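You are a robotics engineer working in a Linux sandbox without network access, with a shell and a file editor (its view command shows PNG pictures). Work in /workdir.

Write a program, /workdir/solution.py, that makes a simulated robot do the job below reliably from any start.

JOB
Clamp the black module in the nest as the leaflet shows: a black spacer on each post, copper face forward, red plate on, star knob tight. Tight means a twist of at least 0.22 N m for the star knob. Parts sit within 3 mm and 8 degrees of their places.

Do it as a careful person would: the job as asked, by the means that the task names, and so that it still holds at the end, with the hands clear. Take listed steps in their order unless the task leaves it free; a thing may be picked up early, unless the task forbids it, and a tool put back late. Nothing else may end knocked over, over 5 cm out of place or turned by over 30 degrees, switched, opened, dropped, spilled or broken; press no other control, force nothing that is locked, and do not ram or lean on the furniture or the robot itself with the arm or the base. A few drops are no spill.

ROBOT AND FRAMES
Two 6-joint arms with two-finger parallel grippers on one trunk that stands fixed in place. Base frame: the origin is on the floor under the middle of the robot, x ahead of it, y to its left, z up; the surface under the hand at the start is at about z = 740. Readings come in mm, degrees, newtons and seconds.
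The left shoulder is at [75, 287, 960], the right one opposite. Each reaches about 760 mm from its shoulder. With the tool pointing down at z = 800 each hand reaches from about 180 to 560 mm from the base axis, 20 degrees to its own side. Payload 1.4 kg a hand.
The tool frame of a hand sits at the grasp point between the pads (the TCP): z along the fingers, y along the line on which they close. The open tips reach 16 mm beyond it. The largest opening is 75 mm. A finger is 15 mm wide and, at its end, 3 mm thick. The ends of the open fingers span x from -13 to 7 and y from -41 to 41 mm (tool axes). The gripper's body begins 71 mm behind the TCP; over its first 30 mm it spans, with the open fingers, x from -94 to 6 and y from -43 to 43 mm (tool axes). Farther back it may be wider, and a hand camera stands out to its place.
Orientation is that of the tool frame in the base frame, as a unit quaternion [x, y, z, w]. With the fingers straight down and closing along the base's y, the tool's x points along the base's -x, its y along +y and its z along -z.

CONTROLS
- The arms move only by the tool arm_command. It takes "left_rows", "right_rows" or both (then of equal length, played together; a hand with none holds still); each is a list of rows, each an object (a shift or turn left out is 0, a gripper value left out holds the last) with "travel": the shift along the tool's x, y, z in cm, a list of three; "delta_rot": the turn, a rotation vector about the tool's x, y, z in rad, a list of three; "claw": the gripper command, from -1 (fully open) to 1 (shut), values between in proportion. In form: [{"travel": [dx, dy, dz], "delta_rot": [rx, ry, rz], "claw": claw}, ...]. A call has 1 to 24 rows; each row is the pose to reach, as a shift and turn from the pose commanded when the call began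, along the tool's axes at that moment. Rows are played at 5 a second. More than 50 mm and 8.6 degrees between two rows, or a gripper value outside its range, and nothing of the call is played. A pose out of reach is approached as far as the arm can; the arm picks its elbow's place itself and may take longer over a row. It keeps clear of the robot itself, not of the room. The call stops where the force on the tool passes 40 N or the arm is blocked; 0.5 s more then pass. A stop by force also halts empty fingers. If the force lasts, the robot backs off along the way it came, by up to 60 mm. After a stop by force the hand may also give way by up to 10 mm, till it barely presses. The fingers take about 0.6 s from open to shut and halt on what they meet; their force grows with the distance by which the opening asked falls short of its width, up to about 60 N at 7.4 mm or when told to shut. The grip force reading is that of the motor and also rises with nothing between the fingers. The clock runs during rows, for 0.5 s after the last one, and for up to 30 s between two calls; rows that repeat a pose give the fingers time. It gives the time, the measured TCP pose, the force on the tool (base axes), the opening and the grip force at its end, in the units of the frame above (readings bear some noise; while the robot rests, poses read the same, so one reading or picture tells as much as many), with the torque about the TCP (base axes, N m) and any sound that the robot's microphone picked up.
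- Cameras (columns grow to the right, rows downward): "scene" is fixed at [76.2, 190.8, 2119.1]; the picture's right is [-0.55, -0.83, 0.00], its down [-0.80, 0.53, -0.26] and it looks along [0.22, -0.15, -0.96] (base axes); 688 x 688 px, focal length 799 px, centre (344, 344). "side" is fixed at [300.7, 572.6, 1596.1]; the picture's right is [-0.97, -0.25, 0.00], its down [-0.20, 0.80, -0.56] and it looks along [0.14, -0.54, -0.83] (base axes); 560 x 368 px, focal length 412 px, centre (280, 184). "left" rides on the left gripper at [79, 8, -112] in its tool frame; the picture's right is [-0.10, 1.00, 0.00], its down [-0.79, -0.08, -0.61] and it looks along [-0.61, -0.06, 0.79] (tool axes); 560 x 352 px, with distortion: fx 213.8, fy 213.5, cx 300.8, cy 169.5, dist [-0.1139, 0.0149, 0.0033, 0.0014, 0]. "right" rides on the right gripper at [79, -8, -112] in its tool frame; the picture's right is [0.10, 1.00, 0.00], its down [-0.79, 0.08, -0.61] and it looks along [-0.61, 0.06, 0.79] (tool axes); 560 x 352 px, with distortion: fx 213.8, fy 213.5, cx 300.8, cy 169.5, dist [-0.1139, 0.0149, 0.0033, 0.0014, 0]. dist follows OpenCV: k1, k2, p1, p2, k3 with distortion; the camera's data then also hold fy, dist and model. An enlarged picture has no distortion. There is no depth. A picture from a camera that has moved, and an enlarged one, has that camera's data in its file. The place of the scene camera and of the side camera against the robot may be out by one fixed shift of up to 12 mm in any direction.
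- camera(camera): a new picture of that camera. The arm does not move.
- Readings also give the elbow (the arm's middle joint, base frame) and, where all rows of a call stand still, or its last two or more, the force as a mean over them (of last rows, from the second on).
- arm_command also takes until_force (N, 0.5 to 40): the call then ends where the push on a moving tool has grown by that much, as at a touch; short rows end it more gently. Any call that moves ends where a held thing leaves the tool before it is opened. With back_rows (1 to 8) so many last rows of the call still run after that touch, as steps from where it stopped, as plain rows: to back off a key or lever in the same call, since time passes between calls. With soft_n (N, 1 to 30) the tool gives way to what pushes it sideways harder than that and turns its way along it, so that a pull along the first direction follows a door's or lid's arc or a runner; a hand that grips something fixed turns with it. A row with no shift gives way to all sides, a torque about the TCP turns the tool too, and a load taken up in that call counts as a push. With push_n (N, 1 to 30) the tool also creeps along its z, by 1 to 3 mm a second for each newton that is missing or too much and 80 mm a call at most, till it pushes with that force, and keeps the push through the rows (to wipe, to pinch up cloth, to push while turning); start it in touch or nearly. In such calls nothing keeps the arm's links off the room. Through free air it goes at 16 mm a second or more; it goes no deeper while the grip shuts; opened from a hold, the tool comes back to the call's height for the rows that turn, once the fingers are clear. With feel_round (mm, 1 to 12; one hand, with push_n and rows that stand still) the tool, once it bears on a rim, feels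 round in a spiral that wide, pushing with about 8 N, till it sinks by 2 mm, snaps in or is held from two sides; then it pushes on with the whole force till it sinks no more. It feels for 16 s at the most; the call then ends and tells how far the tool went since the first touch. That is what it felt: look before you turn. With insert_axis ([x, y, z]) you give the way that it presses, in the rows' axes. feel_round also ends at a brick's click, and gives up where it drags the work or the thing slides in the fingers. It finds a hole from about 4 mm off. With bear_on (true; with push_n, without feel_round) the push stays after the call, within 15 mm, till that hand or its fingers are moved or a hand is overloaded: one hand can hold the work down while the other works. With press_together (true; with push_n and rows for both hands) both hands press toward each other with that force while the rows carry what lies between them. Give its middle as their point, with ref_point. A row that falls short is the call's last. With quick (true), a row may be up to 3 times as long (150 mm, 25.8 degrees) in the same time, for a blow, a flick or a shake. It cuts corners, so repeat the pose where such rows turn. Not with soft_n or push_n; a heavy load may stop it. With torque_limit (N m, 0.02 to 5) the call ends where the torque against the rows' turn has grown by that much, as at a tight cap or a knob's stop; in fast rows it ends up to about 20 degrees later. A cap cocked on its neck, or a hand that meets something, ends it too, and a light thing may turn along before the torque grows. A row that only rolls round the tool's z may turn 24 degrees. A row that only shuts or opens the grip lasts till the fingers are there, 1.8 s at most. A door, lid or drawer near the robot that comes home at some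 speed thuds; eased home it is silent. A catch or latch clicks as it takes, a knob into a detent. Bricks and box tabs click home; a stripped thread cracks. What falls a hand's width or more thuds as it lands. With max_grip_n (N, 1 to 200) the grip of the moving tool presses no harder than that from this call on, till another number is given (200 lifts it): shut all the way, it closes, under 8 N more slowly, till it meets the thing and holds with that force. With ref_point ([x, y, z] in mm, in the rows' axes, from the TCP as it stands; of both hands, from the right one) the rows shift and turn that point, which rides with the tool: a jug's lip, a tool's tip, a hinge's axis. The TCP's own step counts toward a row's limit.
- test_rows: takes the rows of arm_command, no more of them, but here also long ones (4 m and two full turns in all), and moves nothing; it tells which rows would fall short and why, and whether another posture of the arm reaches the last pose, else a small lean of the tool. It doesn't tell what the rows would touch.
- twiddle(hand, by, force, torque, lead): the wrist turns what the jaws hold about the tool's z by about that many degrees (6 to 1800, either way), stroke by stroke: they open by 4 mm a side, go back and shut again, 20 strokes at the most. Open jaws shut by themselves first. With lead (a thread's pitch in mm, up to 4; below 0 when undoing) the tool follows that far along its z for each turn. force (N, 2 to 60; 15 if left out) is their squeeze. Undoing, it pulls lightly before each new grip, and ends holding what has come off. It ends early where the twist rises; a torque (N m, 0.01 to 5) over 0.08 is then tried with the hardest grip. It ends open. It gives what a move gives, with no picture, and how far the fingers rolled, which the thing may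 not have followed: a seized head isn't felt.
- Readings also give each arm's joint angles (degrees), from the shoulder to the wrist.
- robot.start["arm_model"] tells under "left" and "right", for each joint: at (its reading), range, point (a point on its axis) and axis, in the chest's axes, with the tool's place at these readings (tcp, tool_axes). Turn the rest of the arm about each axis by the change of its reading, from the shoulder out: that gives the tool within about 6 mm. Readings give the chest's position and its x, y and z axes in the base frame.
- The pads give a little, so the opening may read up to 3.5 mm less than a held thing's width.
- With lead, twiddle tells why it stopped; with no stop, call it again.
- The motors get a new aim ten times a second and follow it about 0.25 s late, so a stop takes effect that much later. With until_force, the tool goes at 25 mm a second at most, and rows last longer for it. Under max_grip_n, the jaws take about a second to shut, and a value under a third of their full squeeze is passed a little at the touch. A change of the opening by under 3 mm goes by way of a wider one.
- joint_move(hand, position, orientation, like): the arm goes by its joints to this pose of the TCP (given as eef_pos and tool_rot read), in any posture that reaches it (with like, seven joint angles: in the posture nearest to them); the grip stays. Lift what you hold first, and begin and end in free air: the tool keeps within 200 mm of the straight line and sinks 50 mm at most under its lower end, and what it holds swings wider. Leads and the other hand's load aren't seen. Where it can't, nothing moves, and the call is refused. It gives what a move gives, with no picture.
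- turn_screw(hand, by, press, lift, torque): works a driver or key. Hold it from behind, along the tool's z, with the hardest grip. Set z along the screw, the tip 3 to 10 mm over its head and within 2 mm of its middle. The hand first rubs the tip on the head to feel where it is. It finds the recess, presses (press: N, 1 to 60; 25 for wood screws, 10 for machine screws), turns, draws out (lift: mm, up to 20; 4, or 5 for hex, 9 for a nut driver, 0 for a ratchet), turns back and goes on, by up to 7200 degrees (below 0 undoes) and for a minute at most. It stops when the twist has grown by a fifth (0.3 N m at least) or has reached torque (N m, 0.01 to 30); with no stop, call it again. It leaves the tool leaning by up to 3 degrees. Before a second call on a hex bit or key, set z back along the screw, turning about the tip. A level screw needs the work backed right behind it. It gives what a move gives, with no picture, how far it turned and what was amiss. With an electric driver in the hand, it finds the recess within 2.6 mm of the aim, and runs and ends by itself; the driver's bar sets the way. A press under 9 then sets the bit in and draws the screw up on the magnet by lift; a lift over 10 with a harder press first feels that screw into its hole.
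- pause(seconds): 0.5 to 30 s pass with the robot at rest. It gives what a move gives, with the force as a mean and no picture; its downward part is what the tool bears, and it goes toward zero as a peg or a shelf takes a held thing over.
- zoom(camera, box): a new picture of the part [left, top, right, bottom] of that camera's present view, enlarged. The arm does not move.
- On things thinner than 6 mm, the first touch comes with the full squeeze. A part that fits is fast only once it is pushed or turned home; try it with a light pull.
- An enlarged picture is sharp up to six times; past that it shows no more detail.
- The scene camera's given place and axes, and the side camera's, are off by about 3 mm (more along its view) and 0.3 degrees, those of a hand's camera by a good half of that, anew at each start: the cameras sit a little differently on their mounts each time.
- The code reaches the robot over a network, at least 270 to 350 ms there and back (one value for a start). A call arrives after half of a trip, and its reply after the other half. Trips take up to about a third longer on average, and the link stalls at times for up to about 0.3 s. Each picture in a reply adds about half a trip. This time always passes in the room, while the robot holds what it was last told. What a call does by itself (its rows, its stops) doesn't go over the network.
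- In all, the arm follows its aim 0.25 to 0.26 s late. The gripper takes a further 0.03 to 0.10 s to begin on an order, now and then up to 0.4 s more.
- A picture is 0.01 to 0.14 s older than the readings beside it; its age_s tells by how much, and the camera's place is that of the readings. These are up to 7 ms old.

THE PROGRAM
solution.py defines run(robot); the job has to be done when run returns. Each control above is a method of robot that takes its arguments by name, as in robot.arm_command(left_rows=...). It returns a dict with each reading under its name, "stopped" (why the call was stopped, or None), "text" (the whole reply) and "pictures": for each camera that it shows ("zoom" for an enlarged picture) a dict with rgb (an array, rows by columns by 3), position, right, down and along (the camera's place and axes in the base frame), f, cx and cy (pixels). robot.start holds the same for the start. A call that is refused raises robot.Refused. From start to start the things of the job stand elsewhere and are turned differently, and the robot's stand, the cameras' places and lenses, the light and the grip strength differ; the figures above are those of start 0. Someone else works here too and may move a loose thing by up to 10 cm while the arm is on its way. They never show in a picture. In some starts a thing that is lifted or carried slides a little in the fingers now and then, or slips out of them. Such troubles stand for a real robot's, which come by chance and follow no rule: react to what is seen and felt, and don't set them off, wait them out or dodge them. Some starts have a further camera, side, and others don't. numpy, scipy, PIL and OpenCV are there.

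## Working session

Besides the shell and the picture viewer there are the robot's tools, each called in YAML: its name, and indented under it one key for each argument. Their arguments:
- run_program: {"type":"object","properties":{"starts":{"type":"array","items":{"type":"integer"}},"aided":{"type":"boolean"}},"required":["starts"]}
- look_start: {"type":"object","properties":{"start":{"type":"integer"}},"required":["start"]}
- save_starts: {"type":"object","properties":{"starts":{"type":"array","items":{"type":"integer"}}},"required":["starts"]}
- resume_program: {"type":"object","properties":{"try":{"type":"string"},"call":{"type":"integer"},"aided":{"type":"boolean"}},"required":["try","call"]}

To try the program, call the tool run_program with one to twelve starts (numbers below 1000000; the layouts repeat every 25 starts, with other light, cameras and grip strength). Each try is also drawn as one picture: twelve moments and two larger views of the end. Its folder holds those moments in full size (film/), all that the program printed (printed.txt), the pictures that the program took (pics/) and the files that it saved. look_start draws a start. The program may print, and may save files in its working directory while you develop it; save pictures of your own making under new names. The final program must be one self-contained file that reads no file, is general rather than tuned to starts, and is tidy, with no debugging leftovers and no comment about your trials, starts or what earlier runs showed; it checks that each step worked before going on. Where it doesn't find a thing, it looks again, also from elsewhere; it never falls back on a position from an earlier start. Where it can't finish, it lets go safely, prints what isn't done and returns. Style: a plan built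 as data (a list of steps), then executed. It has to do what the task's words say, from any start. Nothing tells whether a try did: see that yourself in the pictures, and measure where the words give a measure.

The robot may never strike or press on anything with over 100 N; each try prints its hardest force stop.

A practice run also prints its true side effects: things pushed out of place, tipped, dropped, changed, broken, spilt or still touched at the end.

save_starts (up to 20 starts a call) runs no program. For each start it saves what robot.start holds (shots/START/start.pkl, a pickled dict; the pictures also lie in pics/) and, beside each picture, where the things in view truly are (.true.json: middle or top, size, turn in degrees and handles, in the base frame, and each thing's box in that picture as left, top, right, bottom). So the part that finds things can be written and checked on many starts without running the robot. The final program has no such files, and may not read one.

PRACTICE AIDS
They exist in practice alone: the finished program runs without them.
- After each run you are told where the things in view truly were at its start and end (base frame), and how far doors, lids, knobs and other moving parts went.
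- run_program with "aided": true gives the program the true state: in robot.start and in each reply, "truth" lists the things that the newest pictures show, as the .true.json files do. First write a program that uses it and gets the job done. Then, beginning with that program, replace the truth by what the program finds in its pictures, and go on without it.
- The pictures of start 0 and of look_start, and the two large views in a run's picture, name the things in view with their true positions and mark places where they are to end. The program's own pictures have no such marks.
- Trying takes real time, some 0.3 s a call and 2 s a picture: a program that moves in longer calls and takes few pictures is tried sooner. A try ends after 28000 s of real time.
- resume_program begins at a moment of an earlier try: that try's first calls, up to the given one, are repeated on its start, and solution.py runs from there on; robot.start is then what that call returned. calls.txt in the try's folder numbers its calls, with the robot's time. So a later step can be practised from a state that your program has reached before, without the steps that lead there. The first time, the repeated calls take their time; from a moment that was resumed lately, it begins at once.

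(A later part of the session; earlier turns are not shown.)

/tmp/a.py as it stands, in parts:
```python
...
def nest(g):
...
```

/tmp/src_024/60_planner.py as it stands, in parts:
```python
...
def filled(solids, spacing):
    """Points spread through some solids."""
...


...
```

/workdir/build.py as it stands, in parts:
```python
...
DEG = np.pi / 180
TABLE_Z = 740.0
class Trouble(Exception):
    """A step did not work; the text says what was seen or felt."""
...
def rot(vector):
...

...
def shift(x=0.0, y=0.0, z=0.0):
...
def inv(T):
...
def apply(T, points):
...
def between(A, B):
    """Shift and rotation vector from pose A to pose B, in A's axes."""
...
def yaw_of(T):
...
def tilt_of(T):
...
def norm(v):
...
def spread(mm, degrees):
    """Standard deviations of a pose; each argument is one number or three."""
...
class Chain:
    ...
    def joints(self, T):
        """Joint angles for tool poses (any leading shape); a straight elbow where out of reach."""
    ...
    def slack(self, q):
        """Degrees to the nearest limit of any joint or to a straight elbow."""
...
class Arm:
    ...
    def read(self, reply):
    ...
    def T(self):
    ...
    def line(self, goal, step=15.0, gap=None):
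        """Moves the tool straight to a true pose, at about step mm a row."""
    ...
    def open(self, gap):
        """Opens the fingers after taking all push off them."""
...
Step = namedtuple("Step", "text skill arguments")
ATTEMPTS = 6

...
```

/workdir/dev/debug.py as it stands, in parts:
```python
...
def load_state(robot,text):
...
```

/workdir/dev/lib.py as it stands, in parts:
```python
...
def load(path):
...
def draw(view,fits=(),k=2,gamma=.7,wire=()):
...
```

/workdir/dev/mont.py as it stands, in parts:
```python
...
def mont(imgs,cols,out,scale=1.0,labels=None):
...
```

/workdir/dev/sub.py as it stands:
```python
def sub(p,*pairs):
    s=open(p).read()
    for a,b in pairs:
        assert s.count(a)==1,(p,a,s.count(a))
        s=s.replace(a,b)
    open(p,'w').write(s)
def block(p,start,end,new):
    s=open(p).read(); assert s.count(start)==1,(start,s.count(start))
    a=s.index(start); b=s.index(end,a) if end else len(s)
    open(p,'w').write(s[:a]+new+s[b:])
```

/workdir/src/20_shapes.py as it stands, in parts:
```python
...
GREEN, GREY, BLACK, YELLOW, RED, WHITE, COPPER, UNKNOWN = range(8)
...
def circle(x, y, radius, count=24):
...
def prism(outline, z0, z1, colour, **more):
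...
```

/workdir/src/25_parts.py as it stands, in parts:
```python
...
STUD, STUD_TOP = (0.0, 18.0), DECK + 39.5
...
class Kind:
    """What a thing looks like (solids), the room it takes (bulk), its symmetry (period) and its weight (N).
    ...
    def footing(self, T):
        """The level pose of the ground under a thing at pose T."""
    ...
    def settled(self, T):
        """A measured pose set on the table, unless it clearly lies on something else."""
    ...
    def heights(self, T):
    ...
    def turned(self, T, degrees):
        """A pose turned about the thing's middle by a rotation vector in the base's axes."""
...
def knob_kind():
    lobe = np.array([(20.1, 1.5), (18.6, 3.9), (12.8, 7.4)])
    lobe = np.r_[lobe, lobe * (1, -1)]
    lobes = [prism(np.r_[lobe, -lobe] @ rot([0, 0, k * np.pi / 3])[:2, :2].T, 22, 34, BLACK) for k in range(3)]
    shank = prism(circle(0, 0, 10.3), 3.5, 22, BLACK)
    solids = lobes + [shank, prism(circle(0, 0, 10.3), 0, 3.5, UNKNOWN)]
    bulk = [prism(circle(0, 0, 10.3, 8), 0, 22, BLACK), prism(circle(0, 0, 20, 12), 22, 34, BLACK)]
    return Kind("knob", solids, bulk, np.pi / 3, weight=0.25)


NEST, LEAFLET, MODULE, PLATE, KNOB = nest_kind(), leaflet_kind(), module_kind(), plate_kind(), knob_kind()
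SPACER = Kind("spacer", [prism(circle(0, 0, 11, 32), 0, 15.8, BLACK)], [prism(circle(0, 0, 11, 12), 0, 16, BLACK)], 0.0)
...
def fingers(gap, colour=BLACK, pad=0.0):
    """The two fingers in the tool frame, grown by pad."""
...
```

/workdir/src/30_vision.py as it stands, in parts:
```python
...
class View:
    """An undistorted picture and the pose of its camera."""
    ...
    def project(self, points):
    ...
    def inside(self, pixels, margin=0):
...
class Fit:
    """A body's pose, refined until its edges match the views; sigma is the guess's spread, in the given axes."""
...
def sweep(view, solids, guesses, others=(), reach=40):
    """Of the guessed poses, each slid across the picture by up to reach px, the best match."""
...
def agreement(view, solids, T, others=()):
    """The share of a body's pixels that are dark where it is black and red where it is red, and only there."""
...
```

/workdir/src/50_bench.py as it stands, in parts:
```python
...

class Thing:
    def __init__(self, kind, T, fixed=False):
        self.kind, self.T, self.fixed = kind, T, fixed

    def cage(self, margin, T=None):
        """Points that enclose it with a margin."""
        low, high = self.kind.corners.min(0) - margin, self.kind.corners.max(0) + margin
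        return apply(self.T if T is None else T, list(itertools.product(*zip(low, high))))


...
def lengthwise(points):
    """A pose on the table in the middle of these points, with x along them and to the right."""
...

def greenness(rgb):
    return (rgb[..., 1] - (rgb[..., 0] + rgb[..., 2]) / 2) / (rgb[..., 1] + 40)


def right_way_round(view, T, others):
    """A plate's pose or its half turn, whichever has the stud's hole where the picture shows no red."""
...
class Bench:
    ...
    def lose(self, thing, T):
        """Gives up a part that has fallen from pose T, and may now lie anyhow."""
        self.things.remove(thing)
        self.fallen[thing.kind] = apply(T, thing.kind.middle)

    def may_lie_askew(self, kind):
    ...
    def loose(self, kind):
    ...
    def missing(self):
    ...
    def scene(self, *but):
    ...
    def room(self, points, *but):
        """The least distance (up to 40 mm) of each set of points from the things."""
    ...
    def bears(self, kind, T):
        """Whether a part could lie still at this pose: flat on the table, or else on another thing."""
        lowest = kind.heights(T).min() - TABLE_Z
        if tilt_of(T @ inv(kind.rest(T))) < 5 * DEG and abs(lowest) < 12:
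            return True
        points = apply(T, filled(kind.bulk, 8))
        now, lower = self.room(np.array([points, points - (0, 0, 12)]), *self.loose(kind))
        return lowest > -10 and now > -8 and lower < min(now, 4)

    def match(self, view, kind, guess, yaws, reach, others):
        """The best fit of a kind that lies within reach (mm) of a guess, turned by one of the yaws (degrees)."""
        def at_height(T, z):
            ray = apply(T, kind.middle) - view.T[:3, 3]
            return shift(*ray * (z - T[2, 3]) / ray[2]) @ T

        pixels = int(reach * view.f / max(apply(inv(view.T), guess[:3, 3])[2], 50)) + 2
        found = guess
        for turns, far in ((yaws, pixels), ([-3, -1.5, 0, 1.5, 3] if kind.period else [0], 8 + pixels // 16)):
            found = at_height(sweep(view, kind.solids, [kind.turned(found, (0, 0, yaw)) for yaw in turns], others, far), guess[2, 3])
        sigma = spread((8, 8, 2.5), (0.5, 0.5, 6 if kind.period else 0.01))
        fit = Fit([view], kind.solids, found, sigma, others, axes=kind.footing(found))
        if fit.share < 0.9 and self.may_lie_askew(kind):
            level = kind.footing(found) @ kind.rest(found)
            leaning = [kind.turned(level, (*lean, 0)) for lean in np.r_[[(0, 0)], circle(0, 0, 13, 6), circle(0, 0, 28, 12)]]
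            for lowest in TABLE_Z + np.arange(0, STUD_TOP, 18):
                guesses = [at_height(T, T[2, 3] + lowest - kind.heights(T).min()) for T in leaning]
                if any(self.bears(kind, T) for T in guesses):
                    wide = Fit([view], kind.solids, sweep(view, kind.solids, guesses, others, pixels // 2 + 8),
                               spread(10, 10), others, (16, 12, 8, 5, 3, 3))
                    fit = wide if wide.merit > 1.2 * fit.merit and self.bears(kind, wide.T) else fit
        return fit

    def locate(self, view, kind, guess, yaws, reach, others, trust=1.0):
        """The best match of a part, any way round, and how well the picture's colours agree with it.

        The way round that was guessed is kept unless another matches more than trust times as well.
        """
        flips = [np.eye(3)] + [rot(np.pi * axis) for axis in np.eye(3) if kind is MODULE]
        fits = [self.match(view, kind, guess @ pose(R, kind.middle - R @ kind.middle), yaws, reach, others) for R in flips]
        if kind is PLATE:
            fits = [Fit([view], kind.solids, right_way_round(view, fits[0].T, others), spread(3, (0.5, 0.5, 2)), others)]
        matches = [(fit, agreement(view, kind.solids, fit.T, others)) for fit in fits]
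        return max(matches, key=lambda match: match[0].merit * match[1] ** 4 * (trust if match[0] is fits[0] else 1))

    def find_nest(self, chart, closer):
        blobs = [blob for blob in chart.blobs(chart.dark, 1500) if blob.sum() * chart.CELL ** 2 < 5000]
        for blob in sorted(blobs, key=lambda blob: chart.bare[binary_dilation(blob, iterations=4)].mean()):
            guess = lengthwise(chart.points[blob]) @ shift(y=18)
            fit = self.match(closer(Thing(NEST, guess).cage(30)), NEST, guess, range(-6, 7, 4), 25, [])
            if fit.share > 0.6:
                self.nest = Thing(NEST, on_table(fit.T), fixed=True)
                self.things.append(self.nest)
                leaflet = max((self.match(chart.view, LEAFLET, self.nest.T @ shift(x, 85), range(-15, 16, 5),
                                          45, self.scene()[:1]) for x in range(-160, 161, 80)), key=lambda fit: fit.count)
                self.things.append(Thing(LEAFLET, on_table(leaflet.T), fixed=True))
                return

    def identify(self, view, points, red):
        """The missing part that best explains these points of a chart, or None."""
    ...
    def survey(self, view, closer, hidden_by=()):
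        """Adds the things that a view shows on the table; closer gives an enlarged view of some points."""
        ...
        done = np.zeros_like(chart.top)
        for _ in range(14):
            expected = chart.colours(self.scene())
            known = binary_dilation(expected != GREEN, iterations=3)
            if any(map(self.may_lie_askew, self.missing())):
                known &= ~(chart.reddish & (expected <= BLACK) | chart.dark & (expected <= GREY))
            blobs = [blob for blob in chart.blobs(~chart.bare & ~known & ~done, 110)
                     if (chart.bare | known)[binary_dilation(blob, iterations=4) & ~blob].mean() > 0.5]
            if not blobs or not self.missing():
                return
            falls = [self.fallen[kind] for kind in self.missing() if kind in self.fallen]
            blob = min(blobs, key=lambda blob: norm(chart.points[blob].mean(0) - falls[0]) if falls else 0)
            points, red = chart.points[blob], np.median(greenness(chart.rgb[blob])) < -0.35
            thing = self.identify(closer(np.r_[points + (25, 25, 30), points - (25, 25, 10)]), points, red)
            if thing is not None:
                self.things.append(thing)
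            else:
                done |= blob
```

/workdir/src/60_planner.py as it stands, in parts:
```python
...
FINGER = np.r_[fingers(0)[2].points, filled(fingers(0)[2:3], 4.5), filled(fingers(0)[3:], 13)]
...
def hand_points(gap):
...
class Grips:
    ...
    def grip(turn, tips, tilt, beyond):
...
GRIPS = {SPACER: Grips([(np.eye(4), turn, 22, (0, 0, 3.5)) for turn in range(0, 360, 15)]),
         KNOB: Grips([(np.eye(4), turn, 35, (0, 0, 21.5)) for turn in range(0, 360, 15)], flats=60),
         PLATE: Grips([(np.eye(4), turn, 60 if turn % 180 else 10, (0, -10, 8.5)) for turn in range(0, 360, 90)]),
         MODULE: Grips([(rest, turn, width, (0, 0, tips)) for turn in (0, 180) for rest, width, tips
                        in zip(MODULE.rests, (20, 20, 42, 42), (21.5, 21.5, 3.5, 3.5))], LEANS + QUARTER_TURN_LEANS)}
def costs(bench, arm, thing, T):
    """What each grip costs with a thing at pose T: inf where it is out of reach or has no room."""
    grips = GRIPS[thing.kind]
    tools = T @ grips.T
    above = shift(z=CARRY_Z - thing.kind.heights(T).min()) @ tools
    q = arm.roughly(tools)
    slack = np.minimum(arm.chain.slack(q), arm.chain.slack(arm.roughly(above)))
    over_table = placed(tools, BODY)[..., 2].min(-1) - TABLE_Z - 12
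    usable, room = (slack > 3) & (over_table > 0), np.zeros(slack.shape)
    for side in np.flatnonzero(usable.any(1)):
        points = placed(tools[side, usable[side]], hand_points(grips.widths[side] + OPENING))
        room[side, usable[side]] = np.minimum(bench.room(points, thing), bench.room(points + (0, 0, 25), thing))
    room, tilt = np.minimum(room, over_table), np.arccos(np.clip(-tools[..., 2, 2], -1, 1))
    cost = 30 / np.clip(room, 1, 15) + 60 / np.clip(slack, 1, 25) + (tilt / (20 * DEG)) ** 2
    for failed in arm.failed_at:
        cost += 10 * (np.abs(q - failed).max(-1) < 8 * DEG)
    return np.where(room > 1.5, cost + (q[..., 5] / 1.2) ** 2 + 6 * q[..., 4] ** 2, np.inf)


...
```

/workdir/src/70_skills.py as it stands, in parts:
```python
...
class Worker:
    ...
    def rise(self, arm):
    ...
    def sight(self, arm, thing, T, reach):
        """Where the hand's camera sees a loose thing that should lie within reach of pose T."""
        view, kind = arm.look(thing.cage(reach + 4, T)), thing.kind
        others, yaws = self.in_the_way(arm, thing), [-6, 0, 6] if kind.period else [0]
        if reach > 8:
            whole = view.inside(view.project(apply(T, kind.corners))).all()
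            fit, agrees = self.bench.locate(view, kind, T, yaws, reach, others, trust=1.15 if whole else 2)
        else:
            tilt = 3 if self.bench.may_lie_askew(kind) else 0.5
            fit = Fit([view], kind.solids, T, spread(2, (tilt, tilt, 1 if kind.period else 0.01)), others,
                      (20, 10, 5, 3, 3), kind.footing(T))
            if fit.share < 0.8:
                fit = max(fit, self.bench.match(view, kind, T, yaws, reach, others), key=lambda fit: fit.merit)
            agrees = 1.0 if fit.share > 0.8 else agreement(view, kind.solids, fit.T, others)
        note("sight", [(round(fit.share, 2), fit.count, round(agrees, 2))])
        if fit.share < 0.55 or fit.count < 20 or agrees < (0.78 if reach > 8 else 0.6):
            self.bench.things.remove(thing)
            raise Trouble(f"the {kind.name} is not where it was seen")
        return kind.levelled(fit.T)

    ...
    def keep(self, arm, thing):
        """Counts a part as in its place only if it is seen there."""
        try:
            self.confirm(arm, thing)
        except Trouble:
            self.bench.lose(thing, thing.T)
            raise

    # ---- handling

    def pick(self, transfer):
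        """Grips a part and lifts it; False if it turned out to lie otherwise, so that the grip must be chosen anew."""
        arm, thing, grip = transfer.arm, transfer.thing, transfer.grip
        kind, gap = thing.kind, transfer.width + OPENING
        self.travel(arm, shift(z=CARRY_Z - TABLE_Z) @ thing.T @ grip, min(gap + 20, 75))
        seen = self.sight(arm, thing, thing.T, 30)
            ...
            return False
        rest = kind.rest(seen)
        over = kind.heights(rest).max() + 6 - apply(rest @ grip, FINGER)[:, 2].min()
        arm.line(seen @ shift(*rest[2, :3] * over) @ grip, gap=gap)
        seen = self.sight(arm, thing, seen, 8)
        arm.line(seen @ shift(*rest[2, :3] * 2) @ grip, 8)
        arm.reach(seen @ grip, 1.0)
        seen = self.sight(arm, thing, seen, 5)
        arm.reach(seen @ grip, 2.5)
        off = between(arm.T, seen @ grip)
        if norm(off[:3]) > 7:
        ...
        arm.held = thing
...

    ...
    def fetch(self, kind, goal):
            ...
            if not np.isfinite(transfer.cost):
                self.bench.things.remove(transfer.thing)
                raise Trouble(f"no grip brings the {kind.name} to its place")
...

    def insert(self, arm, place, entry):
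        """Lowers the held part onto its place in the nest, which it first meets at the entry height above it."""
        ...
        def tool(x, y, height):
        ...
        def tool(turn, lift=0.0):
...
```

```bash
cd /workdir && cat > /tmp/pic.py <<'E'
import sys; sys.path.insert(0,'/workdir/dev')
import glob
from mont import mont
def pic(run,clock):
    L=[l.split() for l in open(f'/workdir/runs/{run}/calls.txt') if l[0].isdigit()]
    after=sum(1 for l in L if l[3]=='zoom' and int(l[0])>clock)
    return sorted(glob.glob(f'/workdir/runs/{run}/pics/*_zoom.png'))[-1-after]
if __name__=='__main__':
    items=[a.split(':') for a in sys.argv[3:]]
    mont([pic(r,int(c)) for r,cs in items for c in cs.split(',')],int(sys.argv[1]),'/tmp/m.png',float(sys.argv[2]),[r[-2:]+' '+c for r,cs in items for c in cs.split(',')])
E
cp /tmp/pic.py dev/pic.py; python3 dev/pic.py 3 1 026_start75:326,327,172 026_start78:163,166,275; cat > /tmp/p85.py <<'E'
exec(open('/workdir/dev/lib.py').read())
import base64,zlib
os.chdir('/tmp'); exec(open('/workdir/dev/debug.py').read())
class R: Refused=Exception; start=None
print(sorted(glob.glob('/workdir/runs/026_start85/state*')))
for st in glob.glob('/workdir/runs/026_start85/state*'):
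    if not 140<int(st.split('state')[1][:-4])<225: continue
    w,_=load_state(R,open(st).read()); print(st)
    for t in w.bench.things: print('  ',t.kind.name,t.T[:3,3],round(yaw_of(t.T)/DEG),t.fixed)
E
python3 /tmp/p85.py;  grep -E "transfer|TROUBLE" runs/026_start85/log.txt | head -14 | cut -c1-120
```

```text
['/workdir/runs/026_start85/state0.b64', '/workdir/runs/026_start85/state109.b64', '/workdir/runs/026_start85/state136.b64', '/workdir/runs/026_start85/state169.b64', '/workdir/runs/026_start85/state197.b64', '/workdir/runs/026_start85/state199.b64', '/workdir/runs/026_start85/state222.b64', '/workdir/runs/026_start85/state240.b64', '/workdir/runs/026_start85/state246.b64', '/workdir/runs/026_start85/state315.b64', '/workdir/runs/026_start85/state335.b64', '/workdir/runs/026_start85/state366.b64', '/workdir/runs/026_start85/state390.b64', '/workdir/runs/026_start85/state486.b64', '/workdir/runs/026_start85/state49.b64', '/workdir/runs/026_start85/state78.b64']
/workdir/runs/026_start85/state199.b64
   nest [448.9  27.7 740. ] -90 True
   leaflet [535.3  45.3 740. ] -93 True
   knob [381.   45.5 740. ] -49 False
   spacer [420.  -37.3 776. ] -180 True
   spacer [477.9  92.8 776. ] -120 True
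   spacer [419.9  92.7 776. ] -45 True
   plate [ 464.4 -276.7  740. ] -32 False
   spacer [478.  -37.2 776. ] 165 True
/workdir/runs/026_start85/state222.b64
   nest [448.9  27.7 740. ] -90 True
   leaflet [535.3  45.3 740. ] -93 True
   knob [381.   45.5 740. ] -49 False
   spacer [420.  -37.3 776. ] -180 True
   spacer [477.9  92.8 776. ] -120 True
   spacer [419.9  92.7 776. ] -45 True
   spacer [478.  -37.2 776. ] 165 True
   plate [ 463.5 -273.5  740. ] -32 False
/workdir/runs/026_start85/state169.b64
   nest [448.9  27.7 740. ] -90 True
   leaflet [535.3  45.3 740. ] -93 True
   module [735.9 -23.8 782. ] 0 False
   knob [381.   45.5 740. ] -49 False
   spacer [537.1 321.1 740. ] -116 False
   spacer [477.9  92.8 776. ] -120 True
   spacer [419.9  92.7 776. ] -45 True
   plate [ 464.4 -276.7  740. ] -32 False
   spacer [478.  -37.2 776. ] 165 True
/workdir/runs/026_start85/state197.b64
   nest [448.9  27.7 740. ] -90 True
   leaflet [535.3  45.3 740. ] -93 True
   module [735.9 -23.8 782. ] 0 False
   knob [381.   45.5 740. ] -49 False
   spacer [420.  -37.3 776. ] -180 True
   spacer [477.9  92.8 776. ] -120 True
   spacer [419.9  92.7 776. ] -45 True
   plate [ 464.4 -276.7  740. ] -32 False
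   spacer [478.  -37.2 776. ] 165 True
[72] transfer spacer left True 10 15.89 [423.6 212.8 740. ] [ 0.  0. 10.]
[76] TROUBLE put a spacer on post 1 the spacer is not where it was seen
[81] transfer spacer left True 10 15.9 [296.4  64.4 740. ] [ 0.  0. 10.]
[109] transfer spacer left True 20 17.88 [444.7 260.1 740. ] [ 0.  0. 10.]
[136] transfer spacer left True 0 15.56 [309.7 347.6 740. ] [ 0.  0. 10.]
[169] transfer spacer left True 10 16.42 [537.1 321.1 740. ] [ 0.  0. 10.]
[197] TROUBLE put the module in its pocket, copper face forward no grip brings the module to its place
[221] TROUBLE put the module in its pocket, copper face forward no grip brings the module to its place
[224] transfer module left True 0 21.35 [341.7 171.  740. ] [ 0.  0. 10.]
[239] TROUBLE put the module in its pocket, copper face forward let go on purpose
[243] transfer module left False 22 97.82 [380.9 182.6 763.9] [ 0.1  9.4 -3.3]
[245] TROUBLE put the module in its pocket, copper face forward the module is not where it was seen
[249] transfer module left False 30 76.51 [382.2 185.9 750. ] [ 0. 10.  0.]
[264] transfer module right False 60 45.36 [364.1 -26.5 785. ] [10.  0.  0.]
```

View /tmp/m.png

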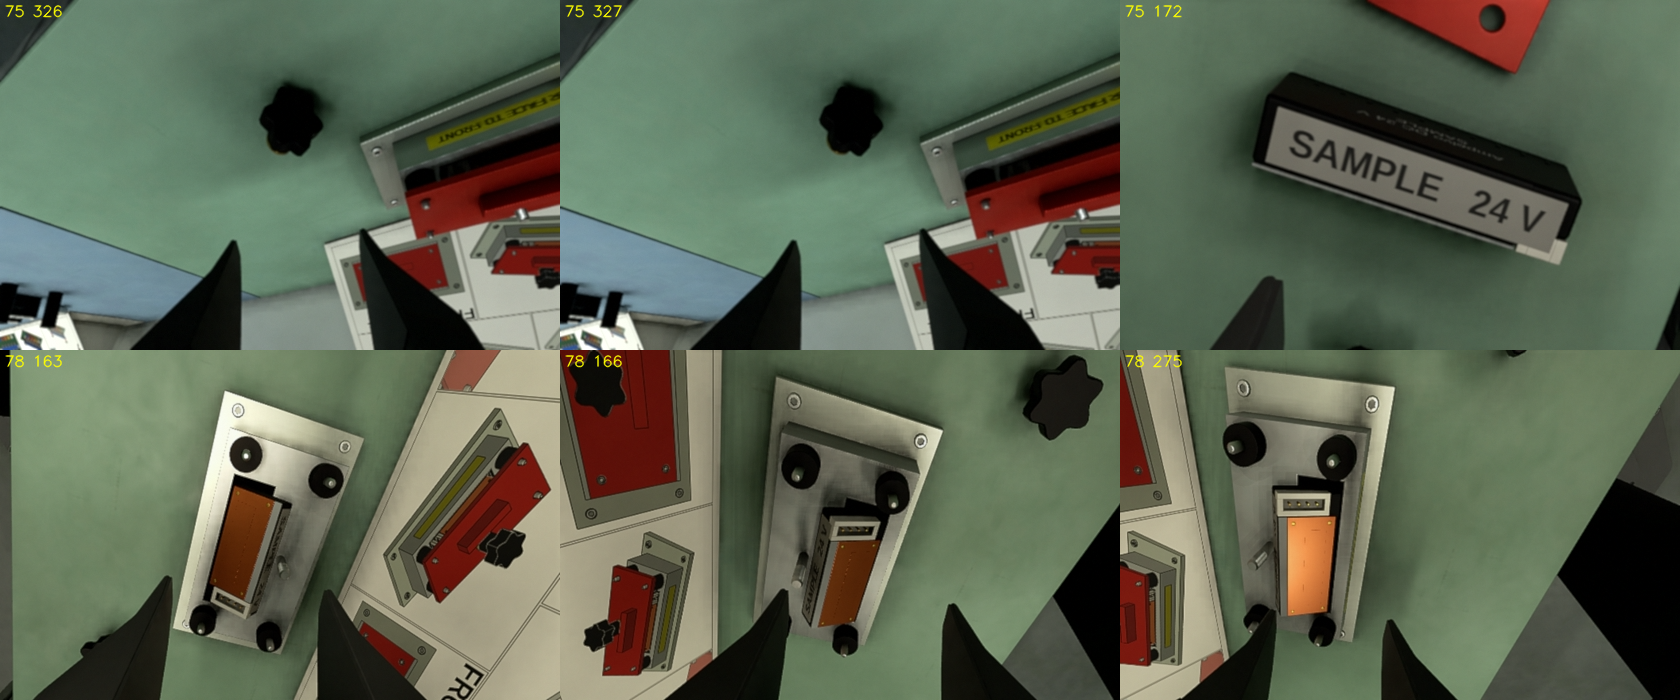

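```bash
cd /workdir && cat > dev/resurvey.py <<'E'
"""usage: resurvey.py run state clock : replays one survey (the zoom at that clock and the ones after it)"""
exec(open('/workdir/dev/lib.py').read())
import base64,zlib
from pic import pic
os.makedirs('/tmp/rs',exist_ok=True); os.chdir('/tmp/rs'); exec(open('/workdir/dev/debug.py').read()); Fit=_Fit
class R: Refused=Exception; start=None
def replay(run,st,clock,verbose=True):
    w,_=load_state(R,open(f'/workdir/runs/{run}/state{st}.b64').read())
    L={int(l.split()[0]):l for l in open(f'/workdir/runs/{run}/calls.txt') if l[0].isdigit()}
    while L[clock].split()[3]!='zoom': clock+=1
    cam=[c for c in('scene','left','right') if c in L[clock]][0]; arm={a.name:a for a in w.arms}.get(cam)
    def view(c):
        v=View(load(pic(run,c)))
        if arm: arm.q=arm.chain.joints(v.given@inv(arm.given_mount)); v.T=arm.T@arm.mount
        return v
    whole=view(clock); zooms=[]
    while L.get(clock+1+len(zooms),'0 0 0 0').split()[3]=='zoom': zooms.append(view(clock+1+len(zooms)))
    def closer(points):
        ok=[z for z in zooms if z.inside(z.project(points),-3).mean()>.97]
        return max(ok,key=lambda z:z.f) if ok else whole
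    ims=[]; b=w.bench; loc=b.locate
    def locate(view,kind,guess,*a,**k):
        t0=time.time(); fit,ag=loc(view,kind,guess,*a,**k)
        if verbose: print('  ',kind.name,guess[:2,3].round(),'->',fit.T[:3,3].round(),fit.T[2,:3].round(1),f'share {fit.share:.2f} n {fit.count} agrees {ag:.2f} {time.time()-t0:.1f}s')
        if fit.count: ims.append(cv2.resize(draw(view,[fit],k=1),None,fx=420/view.size[0],fy=420/view.size[0],interpolation=cv2.INTER_AREA))
        return fit,ag
    b.locate=locate
    if b.nest is None: pass
    before=list(b.things); t0=time.time()
    b.survey(whole,closer,[(fingers(60,UNKNOWN,6.0),arm.T)] if arm else ())
    print(run,cam,clock,len(zooms),f'{time.time()-t0:.0f}s',[(t.kind.name,t.T[:3,3].round().tolist(),t.T[2,:3].round(2).tolist()) for t in b.things if t not in before],'missing',[k.name for k in b.missing()])
    if ims: mont(ims[:16],4,'/tmp/m.png')
if __name__=='__main__':
    for c in sys.argv[3:]: replay(sys.argv[1],int(sys.argv[2]),int(c))
E
grep zoom runs/026_start85/calls.txt | sed -n 12,34p | cut -c1-90; python3 dev/resurvey.py 026_start85 49 50
```

```text
17 30.6 s zoom
18 31.6 s zoom
19 32.5 s zoom
20 33.4 s zoom
21 34.3 s zoom
24 42.8 s zoom
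27 51.4 s zoom
30 63.7 s zoom
33 72.0 s zoom
35 78.2 s zoom
40 95.1 s zoom
42 100.7 s zoom
45 109.0 s zoom
47 114.7 s zoom
49 118.8 s zoom
50 120.5 s zoom
51 121.4 s zoom
52 122.0 s zoom
55 130.9 s zoom
56 131.9 s zoom
57 132.8 s zoom
58 134.1 s zoom
59 135.0 s zoomTraceback (most recent call last):
  File "/workdir/dev/resurvey.py", line 34, in <module>
    for c in sys.argv[3:]: replay(sys.argv[1],int(sys.argv[2]),int(c))
                           ~~~~~~^^^^^^^^^^^^^^^^^^^^^^^^^^^^^^^^^^^^^
  File "/workdir/dev/resurvey.py", line 11, in replay
    cam=[c for c in('scene','left','right') if c in L[clock]][0]; arm={a.name:a for a in w.arms}.get(cam)
        ~~~~~~~~~~~~~~~~~~~~~~~~~~~~~~~~~~~~~~~~~~~~~~~~~~~~~^^^
IndexError: list index out of range
```

```bash
cd /workdir && python3 - <<'E'
exec(open('dev/sub.py').read())
sub('dev/resurvey.py',("    cam=[c for c in('scene','left','right') if c in L[clock]][0]; arm={a.name:a for a in w.arms}.get(cam)\n",
"    p0=np.array(load(pic(run,clock))['position']); arm=None if p0[2]>1500 else w.arms[int(os.environ['ARM'])] if 'ARM' in os.environ else w.arms[int(p0[1]<w.bench.nest.T[1,3])]; cam=arm.name if arm else 'scene'\n"))
E
python3 dev/resurvey.py 026_start85 49 50; grep zoom runs/026_start85/calls.txt | sed -n 1,12p | tr '\n' ' '
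```

```text
   spacer [225. 252.] -> [236. 254. 740.] [ 0. -0.  1.] share 0.08 n 2 agrees 0.00 0.1s
   spacer [342. 189.] -> [339. 155. 740.] [-0.  0.  1.] share 0.46 n 22 agrees 0.94 0.1s
026_start85 right 50 2 1s [] missing ['spacer', 'plate']
6 14.2 s zoom 7 14.9 s zoom 8 17.5 s zoom 9 19.9 s zoom 10 22.4 s zoom 11 23.5 s zoom 12 24.6 s zoom 13 25.7 s zoom 14 26.8 s zoom 15 28.0 s zoom 16 29.2 s zoom 17 30.6 s zoom 
```

View /tmp/m.png

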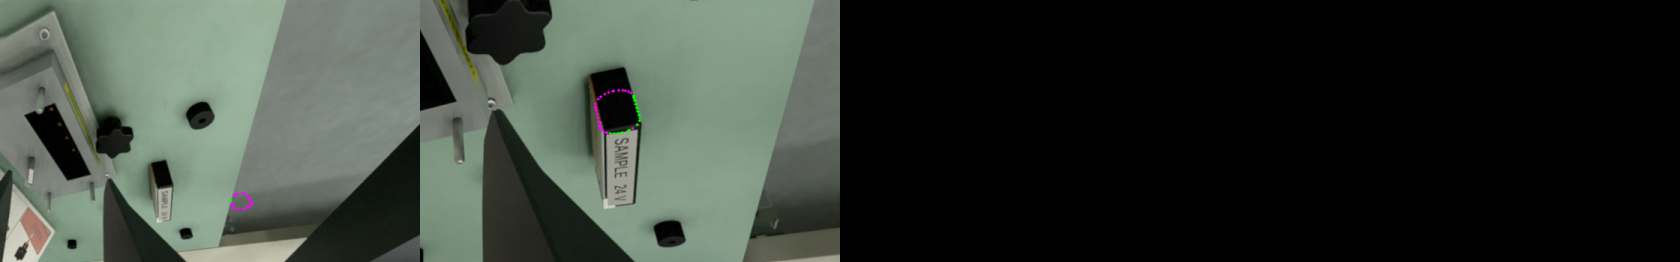

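```bash
cd /workdir && ls shots | tr '\n' ' '; ls shots/$(ls shots | head -1) shots/$(ls shots | head -1)/pics; python3 -c "
import json,glob
f=sorted(glob.glob('/workdir/shots/1/pics/*scene*.true.json'))[0]; print(open(f).read()[:700])"; sed -n '/def identify/,$p' /tmp/src_017/50_bench.py; ls runs/026_start85 | grep -v -E "^f[0-9]|state"
```

```text
0 1 10 11 12 13 14 2 3 4 5 6 7 8 9 shots/0:
pics
start.pkl

shots/0/pics:
000_left.json
000_left.png
000_left.true.json
000_right.json
000_right.png
000_right.true.json
000_scene.json
000_scene.png
000_scene.true.json
000_side.json
000_side.png
000_side.true.json
{"time_s": 0.0, "things": [{"name": "sample module", "centre": [322.0, 36.0, 761.0], "size": [90.0, 20.0, 42.0], "yaw": 67.0, "tilt": 0, "foot_top_z": [740.0, 782.0], "box": [306, 298, 349, 374]}, {"name": "clamp plate", "centre": [422.0, -220.0, 750.0], "size": [156.0, 80.0, 21.0], "yaw": -124.0, "tilt": 0, "foot_top_z": [740.0, 761.0], "box": [529, 359, 580, 483]}, {"name": "nest spacer", "centre": [359.0, 176.0, 748.0], "size": [22.0, 22.0, 16.0], "yaw": 74.0, "tilt": 0, "foot_top_z": [740.0, 756.0], "box": [261, 241, 278, 260]}, {"name": "nest spacer", "centre": [476.0, 199.0, 748.0], "size": [22.0, 22.0, 16.0], "yaw": -172.0, "tilt": 0, "foot_top_z": [740.0, 756.0], "box": [309, 171, 32
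    def identify(self, view, points, red):
        """The part that best explains these points of a chart, or None."""
        guess, others = lengthwise(points), self.scene()
        extent = np.linalg.norm(points - points.mean(0), axis=1).max()
        found = []
        for kind in [PLATE] if red else [kind for kind in (SPACER, KNOB, MODULE) if kind.radius < 1.6 * extent + 4]:
            yaws = {SPACER: [0], KNOB: range(0, 60, 10)}.get(kind, range(-18, 19, 6))
            fit, agrees = self.locate(view, kind, guess, yaws, np.clip(extent - kind.radius, 0, 60) + 16, others)
            if (fit.share > 0.5 and fit.count >= 12 and agrees > 0.8 and abs(fit.T[2, 3] - TABLE_Z) < 25
                    and self.room(apply(on_table(fit.T), [(0, 0, 8)])) > 3):
                found.append((fit.count * fit.share * agrees ** 4, Thing(kind, on_table(fit.T))))
        return max(found, key=lambda item: item[0])[1] if found else None

    def survey(self, view, closer, hidden_by=()):
        """Adds the things that a view shows on the table; closer gives an enlarged view of some points."""
        chart = Chart(view, hidden_by)
        if self.nest is None:
            self.find_nest(chart, closer)
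        if self.nest is None:
            return
        if not len(self.spots):
            self.spots = chart.points[::12, ::12][binary_erosion(chart.top, iterations=30)[::12, ::12]]
        for thing in [thing for thing in self.things if not thing.fixed]:
            shown = chart.covered([(thing.kind.solids, thing.T)]) & chart.seen
            if shown.any() and chart.bare[shown].mean() > 0.5:
                self.things.remove(thing)
        done = np.zeros_like(chart.top)
        for _ in range(14):
            known = binary_dilation(chart.covered(self.scene()), iterations=3)
            blobs = [blob for blob in chart.blobs(~chart.bare & ~known & ~done, 110)
                     if (chart.bare | known)[binary_dilation(blob, iterations=4) & ~blob].mean() > 0.5]
            if not blobs:
                return
            points = chart.points[blobs[0]]
            red = np.median(greenness(chart.rgb[blobs[0]])) < -0.35
            thing = self.identify(closer(np.r_[points + (25, 25, 30), points - (25, 25, 10)]), points, red)
            if thing is not None:
                self.things.append(thing)
            else:
                done |= blobs[0]
calls.txt
film
film.png
log.txt
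pics
printed.txt
solution.py
```

```bash
cd /workdir && python3 - <<'E'
exec(open('dev/sub.py').read())
sub('src/50_bench.py',
('''        flips = [np.eye(3)] + [rot(np.pi * axis) for axis in np.eye(3) if kind is MODULE]
''','''        axes = np.eye(3)[0 if kind in self.fallen else 2:] if kind is MODULE else []
        flips = [np.eye(3)] + [rot(np.pi * axis) for axis in axes]
'''),
('''        done = np.zeros_like(chart.top)
''','''        done = apply(inv(self.things[1].T), chart.points)[..., 1] > 60
'''))
E
grep -n zoom runs/026_start78/calls.txt | awk -F: '$1>160 && $1<200' | cut -d: -f2 | cut -d' ' -f1 | tr '\n' ' '; ls runs/026_start78/state*; python3 - <<'E'
import re
s=open('/workdir/dev/resurvey.py').read()
s=s.replace("    if b.nest is None: pass\n","")
open('/workdir/dev/resurvey.py','w').write(s)
E
python3 dev/resurvey.py 026_start78 159 168
```

```text
163 166 169 170 173 174 175 177 178 179 180 181 182 183 185 186 191 192 193 195 197 runs/026_start78/state0.b64
runs/026_start78/state111.b64
runs/026_start78/state141.b64
runs/026_start78/state159.b64
runs/026_start78/state196.b64
runs/026_start78/state233.b64
runs/026_start78/state243.b64
runs/026_start78/state284.b64
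runs/026_start78/state39.b64
runs/026_start78/state61.b64
runs/026_start78/state87.b64
   module [381.  25.] -> [381.  -1. 740.] [-0.  0.  1.] share 0.78 n 14 agrees 0.73 2.4s
   module [401.  20.] -> [401.   6. 750.] [ 0. -1. -0.] share 0.66 n 19 agrees 0.89 3.9s
   module [386.  45.] -> [369. -39. 786.] [1. 0. 0.] share 0.33 n 9 agrees 0.56 2.9s
026_start78 left 169 1 9s [('module', [401.0, 6.0, 750.0], [0.0, -1.0, 0.0])] missing []
```

View /tmp/m.png

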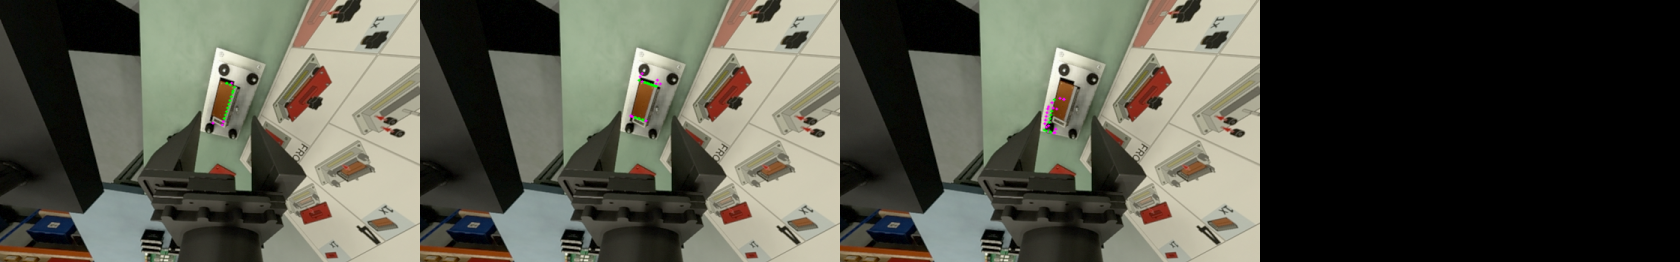

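```bash
cd /workdir && python3 - <<'E'
exec(open('dev/sub.py').read())
sub('dev/resurvey.py',("arm=None if p0[2]>1500 else w.arms[int(os.environ['ARM'])] if 'ARM' in os.environ else w.arms[int(p0[1]<w.bench.nest.T[1,3])]",
"G=View(load(pic(run,clock))).given; arm=None if p0[2]>1500 else min(w.arms,key=lambda a:norm(between(a.chain.tool(a.chain.joints(G@inv(a.given_mount)))@a.given_mount,G))+1e3*(a.chain.slack(a.chain.joints(G@inv(a.given_mount)))<0)+(a is not w.busy)*.5)"))
E
python3 dev/resurvey.py 026_start78 159 173;  python3 dev/resurvey.py 026_start78 159 168
```

```text
   module [456. -83.] -> [420. -61. 824.] [ 0.2 -0.2 -1. ] share 0.71 n 132 agrees 0.65 7.4s
   module [477. -83.] -> [ 464. -132.  796.] [-0.2 -0.9 -0.3] share 0.20 n 72 agrees 0.85 9.3s
   module [456. -62.] -> [ 474. -138.  785.] [ 1.  0. -0.] share 0.25 n 20 agrees 0.58 7.4s
026_start78 scene 173 2 25s [] missing ['module']
   module [446. -84.] -> [418. -93. 740.] [ 0. -0.  1.] share 0.68 n 90 agrees 0.86 7.4s
   module [467. -84.] -> [463. -80. 750.] [ 0. -1. -0.] share 1.00 n 5 agrees 1.00 3.8s
   module [445. -63.] -> [464. -63. 813.] [-0.9 -0.5  0. ] share 0.56 n 170 agrees 0.71 6.0s
026_start78 right 169 1 18s [] missing ['module']
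```

View /tmp/m.png

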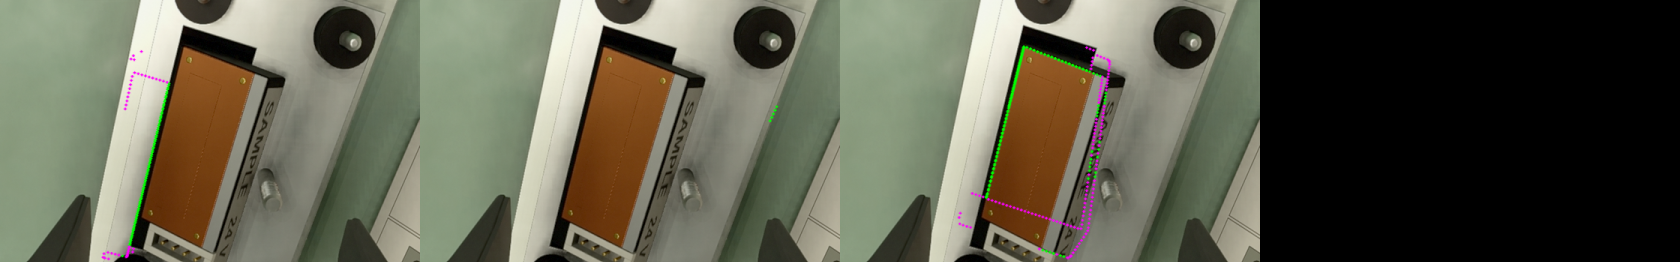

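```bash
cd /workdir && python3 - <<'E'
exec(open('dev/sub.py').read())
sub('src/25_parts.py',('return Kind("knob", solids, bulk, np.pi / 3, weight=0.25)','return Kind("knob", solids, bulk, np.pi / 3, weight=0.25, falls=[(70, 0, 0)])'),
('prism(circle(0, 0, 20, 12), 22, 34, BLACK)]','prism(circle(0, 0, 19, 12), 22, 34, BLACK)]'))
block('src/50_bench.py','    def match(self, view','    def find_nest(','''    def match(self, view, kind, guess, yaws, reach, others, askew=False):
        """The best fit of a kind that lies within reach (mm) of a guess, turned by one of the yaws (degrees)."""
        pixels = int(reach * view.f / max(apply(inv(view.T), guess[:3, 3])[2], 50)) + 2
        fine = ASKEW if askew else [(0, 0, yaw) for yaw in ((-3, -1.5, 0, 1.5, 3) if kind.period else [0])]
        found = guess
        for turns, far in (([(0, 0, yaw) for yaw in yaws], pixels), (fine, 8 + pixels // (2 if askew else 16))):
            found = sweep(view, kind.solids, [kind.turned(found, turn) for turn in turns], others, far)
            found = along_sight(view, kind, found, apply(guess, kind.middle)[2] - apply(found, kind.middle)[2])
        if askew:
            return Fit([view], kind.solids, found, spread(10, 10), others, (16, 12, 8, 5, 3, 3))
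        sigma = spread((8, 8, 2.5), (0.5, 0.5, 6 if kind.period else 0.01))
        return Fit([view], kind.solids, found, sigma, others, axes=kind.footing(found))

    def locate(self, view, kind, guess, yaws, reach, others, trust=1.0):
        """The best match of a part, either way round, and how well the picture's colours agree with it.

        The way round that was guessed is kept unless the other matches more than trust times as well.
        """
        def scored(fit, weight):
            agrees = agreement(view, kind.solids, fit.T, others)
            return weight * fit.merit * agrees ** 4, fit, agrees

        ways = [(guess, trust)]
        if kind is MODULE or kind is KNOB and tilt_of(guess) > 1:
            ways.append((kind.turned(guess, (0, 0, 180)), 1.0))
        matches = [scored(self.match(view, kind, T, yaws, reach, others), weight) for T, weight in ways]
        if self.may_lie_askew(kind) and not any(fit.share > 0.9 and fit.count > 40 for _, fit, _ in matches):
            for (T, weight), lowest in itertools.product(ways, TABLE_Z + np.arange(0, STUD_TOP, 12)):
                T = kind.footing(T) @ kind.rest(T)
                T = along_sight(view, kind, T, lowest - kind.heights(T).min())
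                if self.room(apply(T, filled(kind.bulk, 12)), *self.loose(kind)) < reach / 2:
                    fit = self.match(view, kind, T, yaws, reach, others, askew=True)
                    matches += [scored(fit, 0.8 * weight)] * int(self.bears(kind, fit.T))
        _, fit, agrees = max(matches, key=lambda match: match[0])
        if kind is PLATE:
            fit = Fit([view], kind.solids, right_way_round(view, fit.T, others), spread(3, (0.5, 0.5, 2)), others)
        return fit, agrees

''')
block('src/50_bench.py','    def identify(self','    def survey(self','''    def identify(self, view, points, red):
        """The part that best explains these points of a chart, or None."""
        guess, others = lengthwise(points), self.scene()
        extent = np.linalg.norm(points - points.mean(0), axis=1).max()
        found = []
        for kind in [PLATE] if red else [SPACER, KNOB, MODULE]:
            fallen = kind in self.fallen and kind in self.missing()
            if kind.radius > 1.6 * extent + 4 and not (red or fallen) or self.fallen and kind not in self.missing():
                continue
            yaws = {SPACER: [0], KNOB: range(0, 60, 10)}.get(kind, range(-18, 19, 6))
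            reach = np.clip(extent - kind.radius, 0, 60) + 16
            if fallen and kind.period:
                yaws, reach = range(-90, 90, 9), reach + kind.radius / 2
            for rest in kind.rests if fallen else kind.rests[:1]:
                fit, agrees = self.locate(view, kind, guess @ rest, yaws, reach, others)
                T = kind.settled(fit.T)
                if fit.share > 0.5 + 0.2 * fallen and fit.count >= 12 and agrees > 0.8 and self.bears(kind, T):
                    found.append((fit.merit * agrees ** 4, Thing(kind, T)))
        return max(found, key=lambda item: item[0])[1] if found else None

''')
sub('src/50_bench.py',
('''        if tilt_of(T @ inv(kind.rest(T))) < 5 * DEG and abs(lowest) < 12:
            return True
        points = apply(T, filled(kind.bulk, 8))
''','''        if tilt_of(T @ inv(kind.rest(T))) < 5 * DEG and abs(lowest) < 12:
            return self.room(apply(T, [kind.middle]), *self.loose(kind)) > 3
        points = apply(T, filled(kind.bulk, 8))
'''),
('''            if not blobs or not self.missing():
''','''            if not blobs or self.fallen and not self.missing():
'''),
('''            thing = self.identify(closer(np.r_[points + (25, 25, 30), points - (25, 25, 10)]), points, red)
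''','''            margin = 50 if falls else 25
            thing = self.identify(closer(np.r_[points + (margin, margin, 30), points - (margin, margin, 10)]), points, red)
'''),
('''def greenness(rgb):''','''def along_sight(view, kind, T, rise):
    """A pose that looks much the same in the view but lies higher by rise."""
    ray = apply(T, kind.middle) - view.T[:3, 3]
    return shift(*ray * rise / ray[2]) @ T


def greenness(rgb):'''),
('''class Thing:
''','''ASKEW = np.c_[np.r_[[(0, 0)], circle(0, 0, 13, 6), circle(0, 0, 28, 12)], np.zeros(19)]


class Thing:
'''))
sub('src/70_skills.py',
('''            tilt = 3 if self.bench.may_lie_askew(kind) else 0.5
''','''            tilt = 3 if tilt_of(T @ inv(kind.rest(T))) > DEG else 0.5
'''),
('''            self.bench.things.remove(thing)
            raise Trouble(f"the {kind.name} is not where it was seen")''','''            self.bench.lose(thing, T)
            raise Trouble(f"the {kind.name} is not where it was seen")'''),
('''        rest = kind.rest(seen)
        over = kind.heights(rest).max() + 6 - apply(rest @ grip, FINGER)[:, 2].min()
        arm.line(seen @ shift(*rest[2, :3] * over) @ grip, gap=gap)
        seen = self.sight(arm, thing, seen, 8)
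        arm.line(seen @ shift(*rest[2, :3] * 2) @ grip, 8)
''','''        rest = kind.rest(seen)
        over = kind.heights(rest).max() + 6 - apply(rest @ grip, hand_points(gap))[:, 2].min()
        back = np.cross(grip[:3, 1], np.cross(rest[2, :3], grip[:3, 1]))
        back = back / (back @ rest[2, :3])
        arm.line(seen @ shift(*back * over) @ grip, gap=gap)
        seen = self.sight(arm, thing, seen, 8)
        arm.line(seen @ shift(*back * 2) @ grip, 8)
'''),
('self.bench.things.remove(transfer.thing)','self.bench.lose(transfer.thing, transfer.thing.T)'),
('"""Gives up','"""Gives up') if False else ('ATTEMPTS','ATTEMPTS') if False else ('    # ---- handling\n','    # ---- handling\n'))
sub('src/50_bench.py',('"""Gives up a part that has fallen from pose T, and may now lie anyhow."""','"""Gives up a part that was last at pose T, and may have fallen anyhow."""'))
sub('src/60_planner.py',('''        room[side, usable[side]] = np.minimum(bench.room(points, thing), bench.room(points + (0, 0, 25), thing))
''','''        free = np.minimum(bench.room(points, thing), bench.room(points + (0, 0, 25), thing))
        room[side, usable[side]] = free * (points[..., 2].min(-1) > TABLE_Z + 1.5)
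'''))
E
python3 dev/resurvey.py 026_start78 159 173;  python3 dev/resurvey.py 026_start78 159 168; python3 - <<'E'
exec(open('/workdir/dev/lib.py').read())
G=GRIPS[KNOB]; T=KNOB.rests[1]; print(T)
for s in range(24):
    print(s*15,G.firm[s],[(round(apply(T@g,hand_points(46))[:,2].min(),1),round(np.degrees(np.arccos(-(T@g)[2,2])))) for g in G.T[s][3:]])
E
```

```text
   module [456. -83.] -> [425. -70. 813.] [ 0.  -0.5  0.9] share 0.86 n 24 agrees 0.90 7.5s
   module [456. -83.] -> [ 415. -103.  839.] [ 0.5  0.1 -0.9] share 0.45 n 9 agrees 0.48 6.3s
   module [477. -83.] -> [412. -92. 827.] [ 0.1  1.  -0.2] share 0.62 n 32 agrees 0.16 6.9s
   module [435. -83.] -> [424. -79. 782.] [-0.  -1.   0.3] share 1.00 n 43 agrees 0.96 7.5s
   module [456. -62.] -> [ 491. -135.  785.] [-1.  0. -0.] share 0.33 n 6 agrees 0.70 5.1s
   module [ 456. -104.] -> [409. -81. 824.] [ 0.9 -0.3  0.4] share 0.28 n 9 agrees 0.70 5.9s
026_start78 scene 173 2 40s [('module', [424.0, -79.0, 782.0], [-0.03, -0.96, 0.27])] missing []
   module [446. -84.] -> [ 417. -139.  740.] [-0.  0.  1.] share 0.85 n 11 agrees 0.81 6.7s
   module [446. -84.] -> [436. -55. 815.] [-0.4 -0.2 -0.9] share 0.67 n 10 agrees 0.44 5.3s
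   module [467. -84.] -> [429. -74. 792.] [0.1 1.  0.2] share 0.89 n 17 agrees 0.22 6.4s
   module [425. -84.] -> [429. -81. 774.] [-0.  -0.9  0.5] share 0.96 n 43 agrees 0.92 7.3s
   module [445. -63.] -> [463. -59. 834.] [-0.9 -0.5  0. ] share 0.71 n 49 agrees 0.74 5.5s
   module [ 446. -105.] -> [ 430. -115.  787.] [0.9 0.1 0.5] share 0.68 n 15 agrees 0.70 5.3s
026_start78 right 169 1 37s [('module', [429.0, -81.0, 774.0], [-0.01, -0.89, 0.46])] missing []
[[ 1.    0.    0.   -0.  ]
 [ 0.    0.34 -0.94 15.97]
 [ 0.    0.94  0.34 10.74]
 [ 0.    0.    0.    1.  ]]
0 True [(np.float64(-19.0), 72), (np.float64(-20.2), 73), (np.float64(-21.5), 74)]
15 False [(np.float64(-25.7), 79), (np.float64(-28.2), 81), (np.float64(-32.8), 83)]
30 False [(np.float64(-50.7), 85), (np.float64(-57.4), 88), (np.float64(-63.4), 91)]
45 False [(np.float64(-73.2), 90), (np.float64(-83.8), 94), (np.float64(-92.1), 98)]
60 True [(np.float64(-90.9), 94), (np.float64(-102.9), 99), (np.float64(-111.9), 103)]
75 False [(np.float64(-99.3), 96), (np.float64(-111.9), 102), (np.float64(-121.4), 107)]
90 False [(np.float64(-97.4), 97), (np.float64(-110.3), 103), (np.float64(-120.0), 108)]
105 False [(np.float64(-99.3), 96), (np.float64(-111.9), 102), (np.float64(-121.4), 107)]
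120 True [(np.float64(-90.9), 94), (np.float64(-102.9), 99), (np.float64(-111.9), 103)]
135 False [(np.float64(-73.2), 90), (np.float64(-83.8), 94), (np.float64(-92.1), 98)]
150 False [(np.float64(-50.7), 85), (np.float64(-57.4), 88), (np.float64(-63.4), 91)]
165 False [(np.float64(-25.7), 79), (np.float64(-28.2), 81), (np.float64(-32.8), 83)]
180 True [(np.float64(-19.0), 72), (np.float64(-20.2), 73), (np.float64(-21.5), 74)]
195 False [(np.float64(-14.4), 65), (np.float64(-10.0), 65), (np.float64(-8.5), 65)]
210 False [(np.float64(-20.7), 59), (np.float64(-13.9), 57), (np.float64(-8.4), 56)]
225 False [(np.float64(-21.8), 53), (np.float64(-13.0), 50), (np.float64(-5.8), 47)]
240 True [(np.float64(-17.7), 48), (np.float64(-7.3), 43), (np.float64(1.3), 40)]
255 False [(np.float64(-8.7), 44), (np.float64(2.7), 39), (np.float64(7.7), 34)]
270 False [(np.float64(4.7), 43), (np.float64(13.7), 37), (np.float64(13.7), 32)]
285 False [(np.float64(0.3), 44), (np.float64(7.7), 39), (np.float64(7.7), 34)]
300 True [(np.float64(-7.4), 48), (np.float64(2.6), 43), (np.float64(2.6), 40)]
315 False [(np.float64(-12.5), 53), (np.float64(-3.1), 50), (np.float64(-1.4), 47)]
330 False [(np.float64(-12.8), 59), (np.float64(-5.6), 57), (np.float64(-3.8), 56)]
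345 False [(np.float64(-10.7), 65), (np.float64(-9.0), 65), (np.float64(-8.5), 65)]
```

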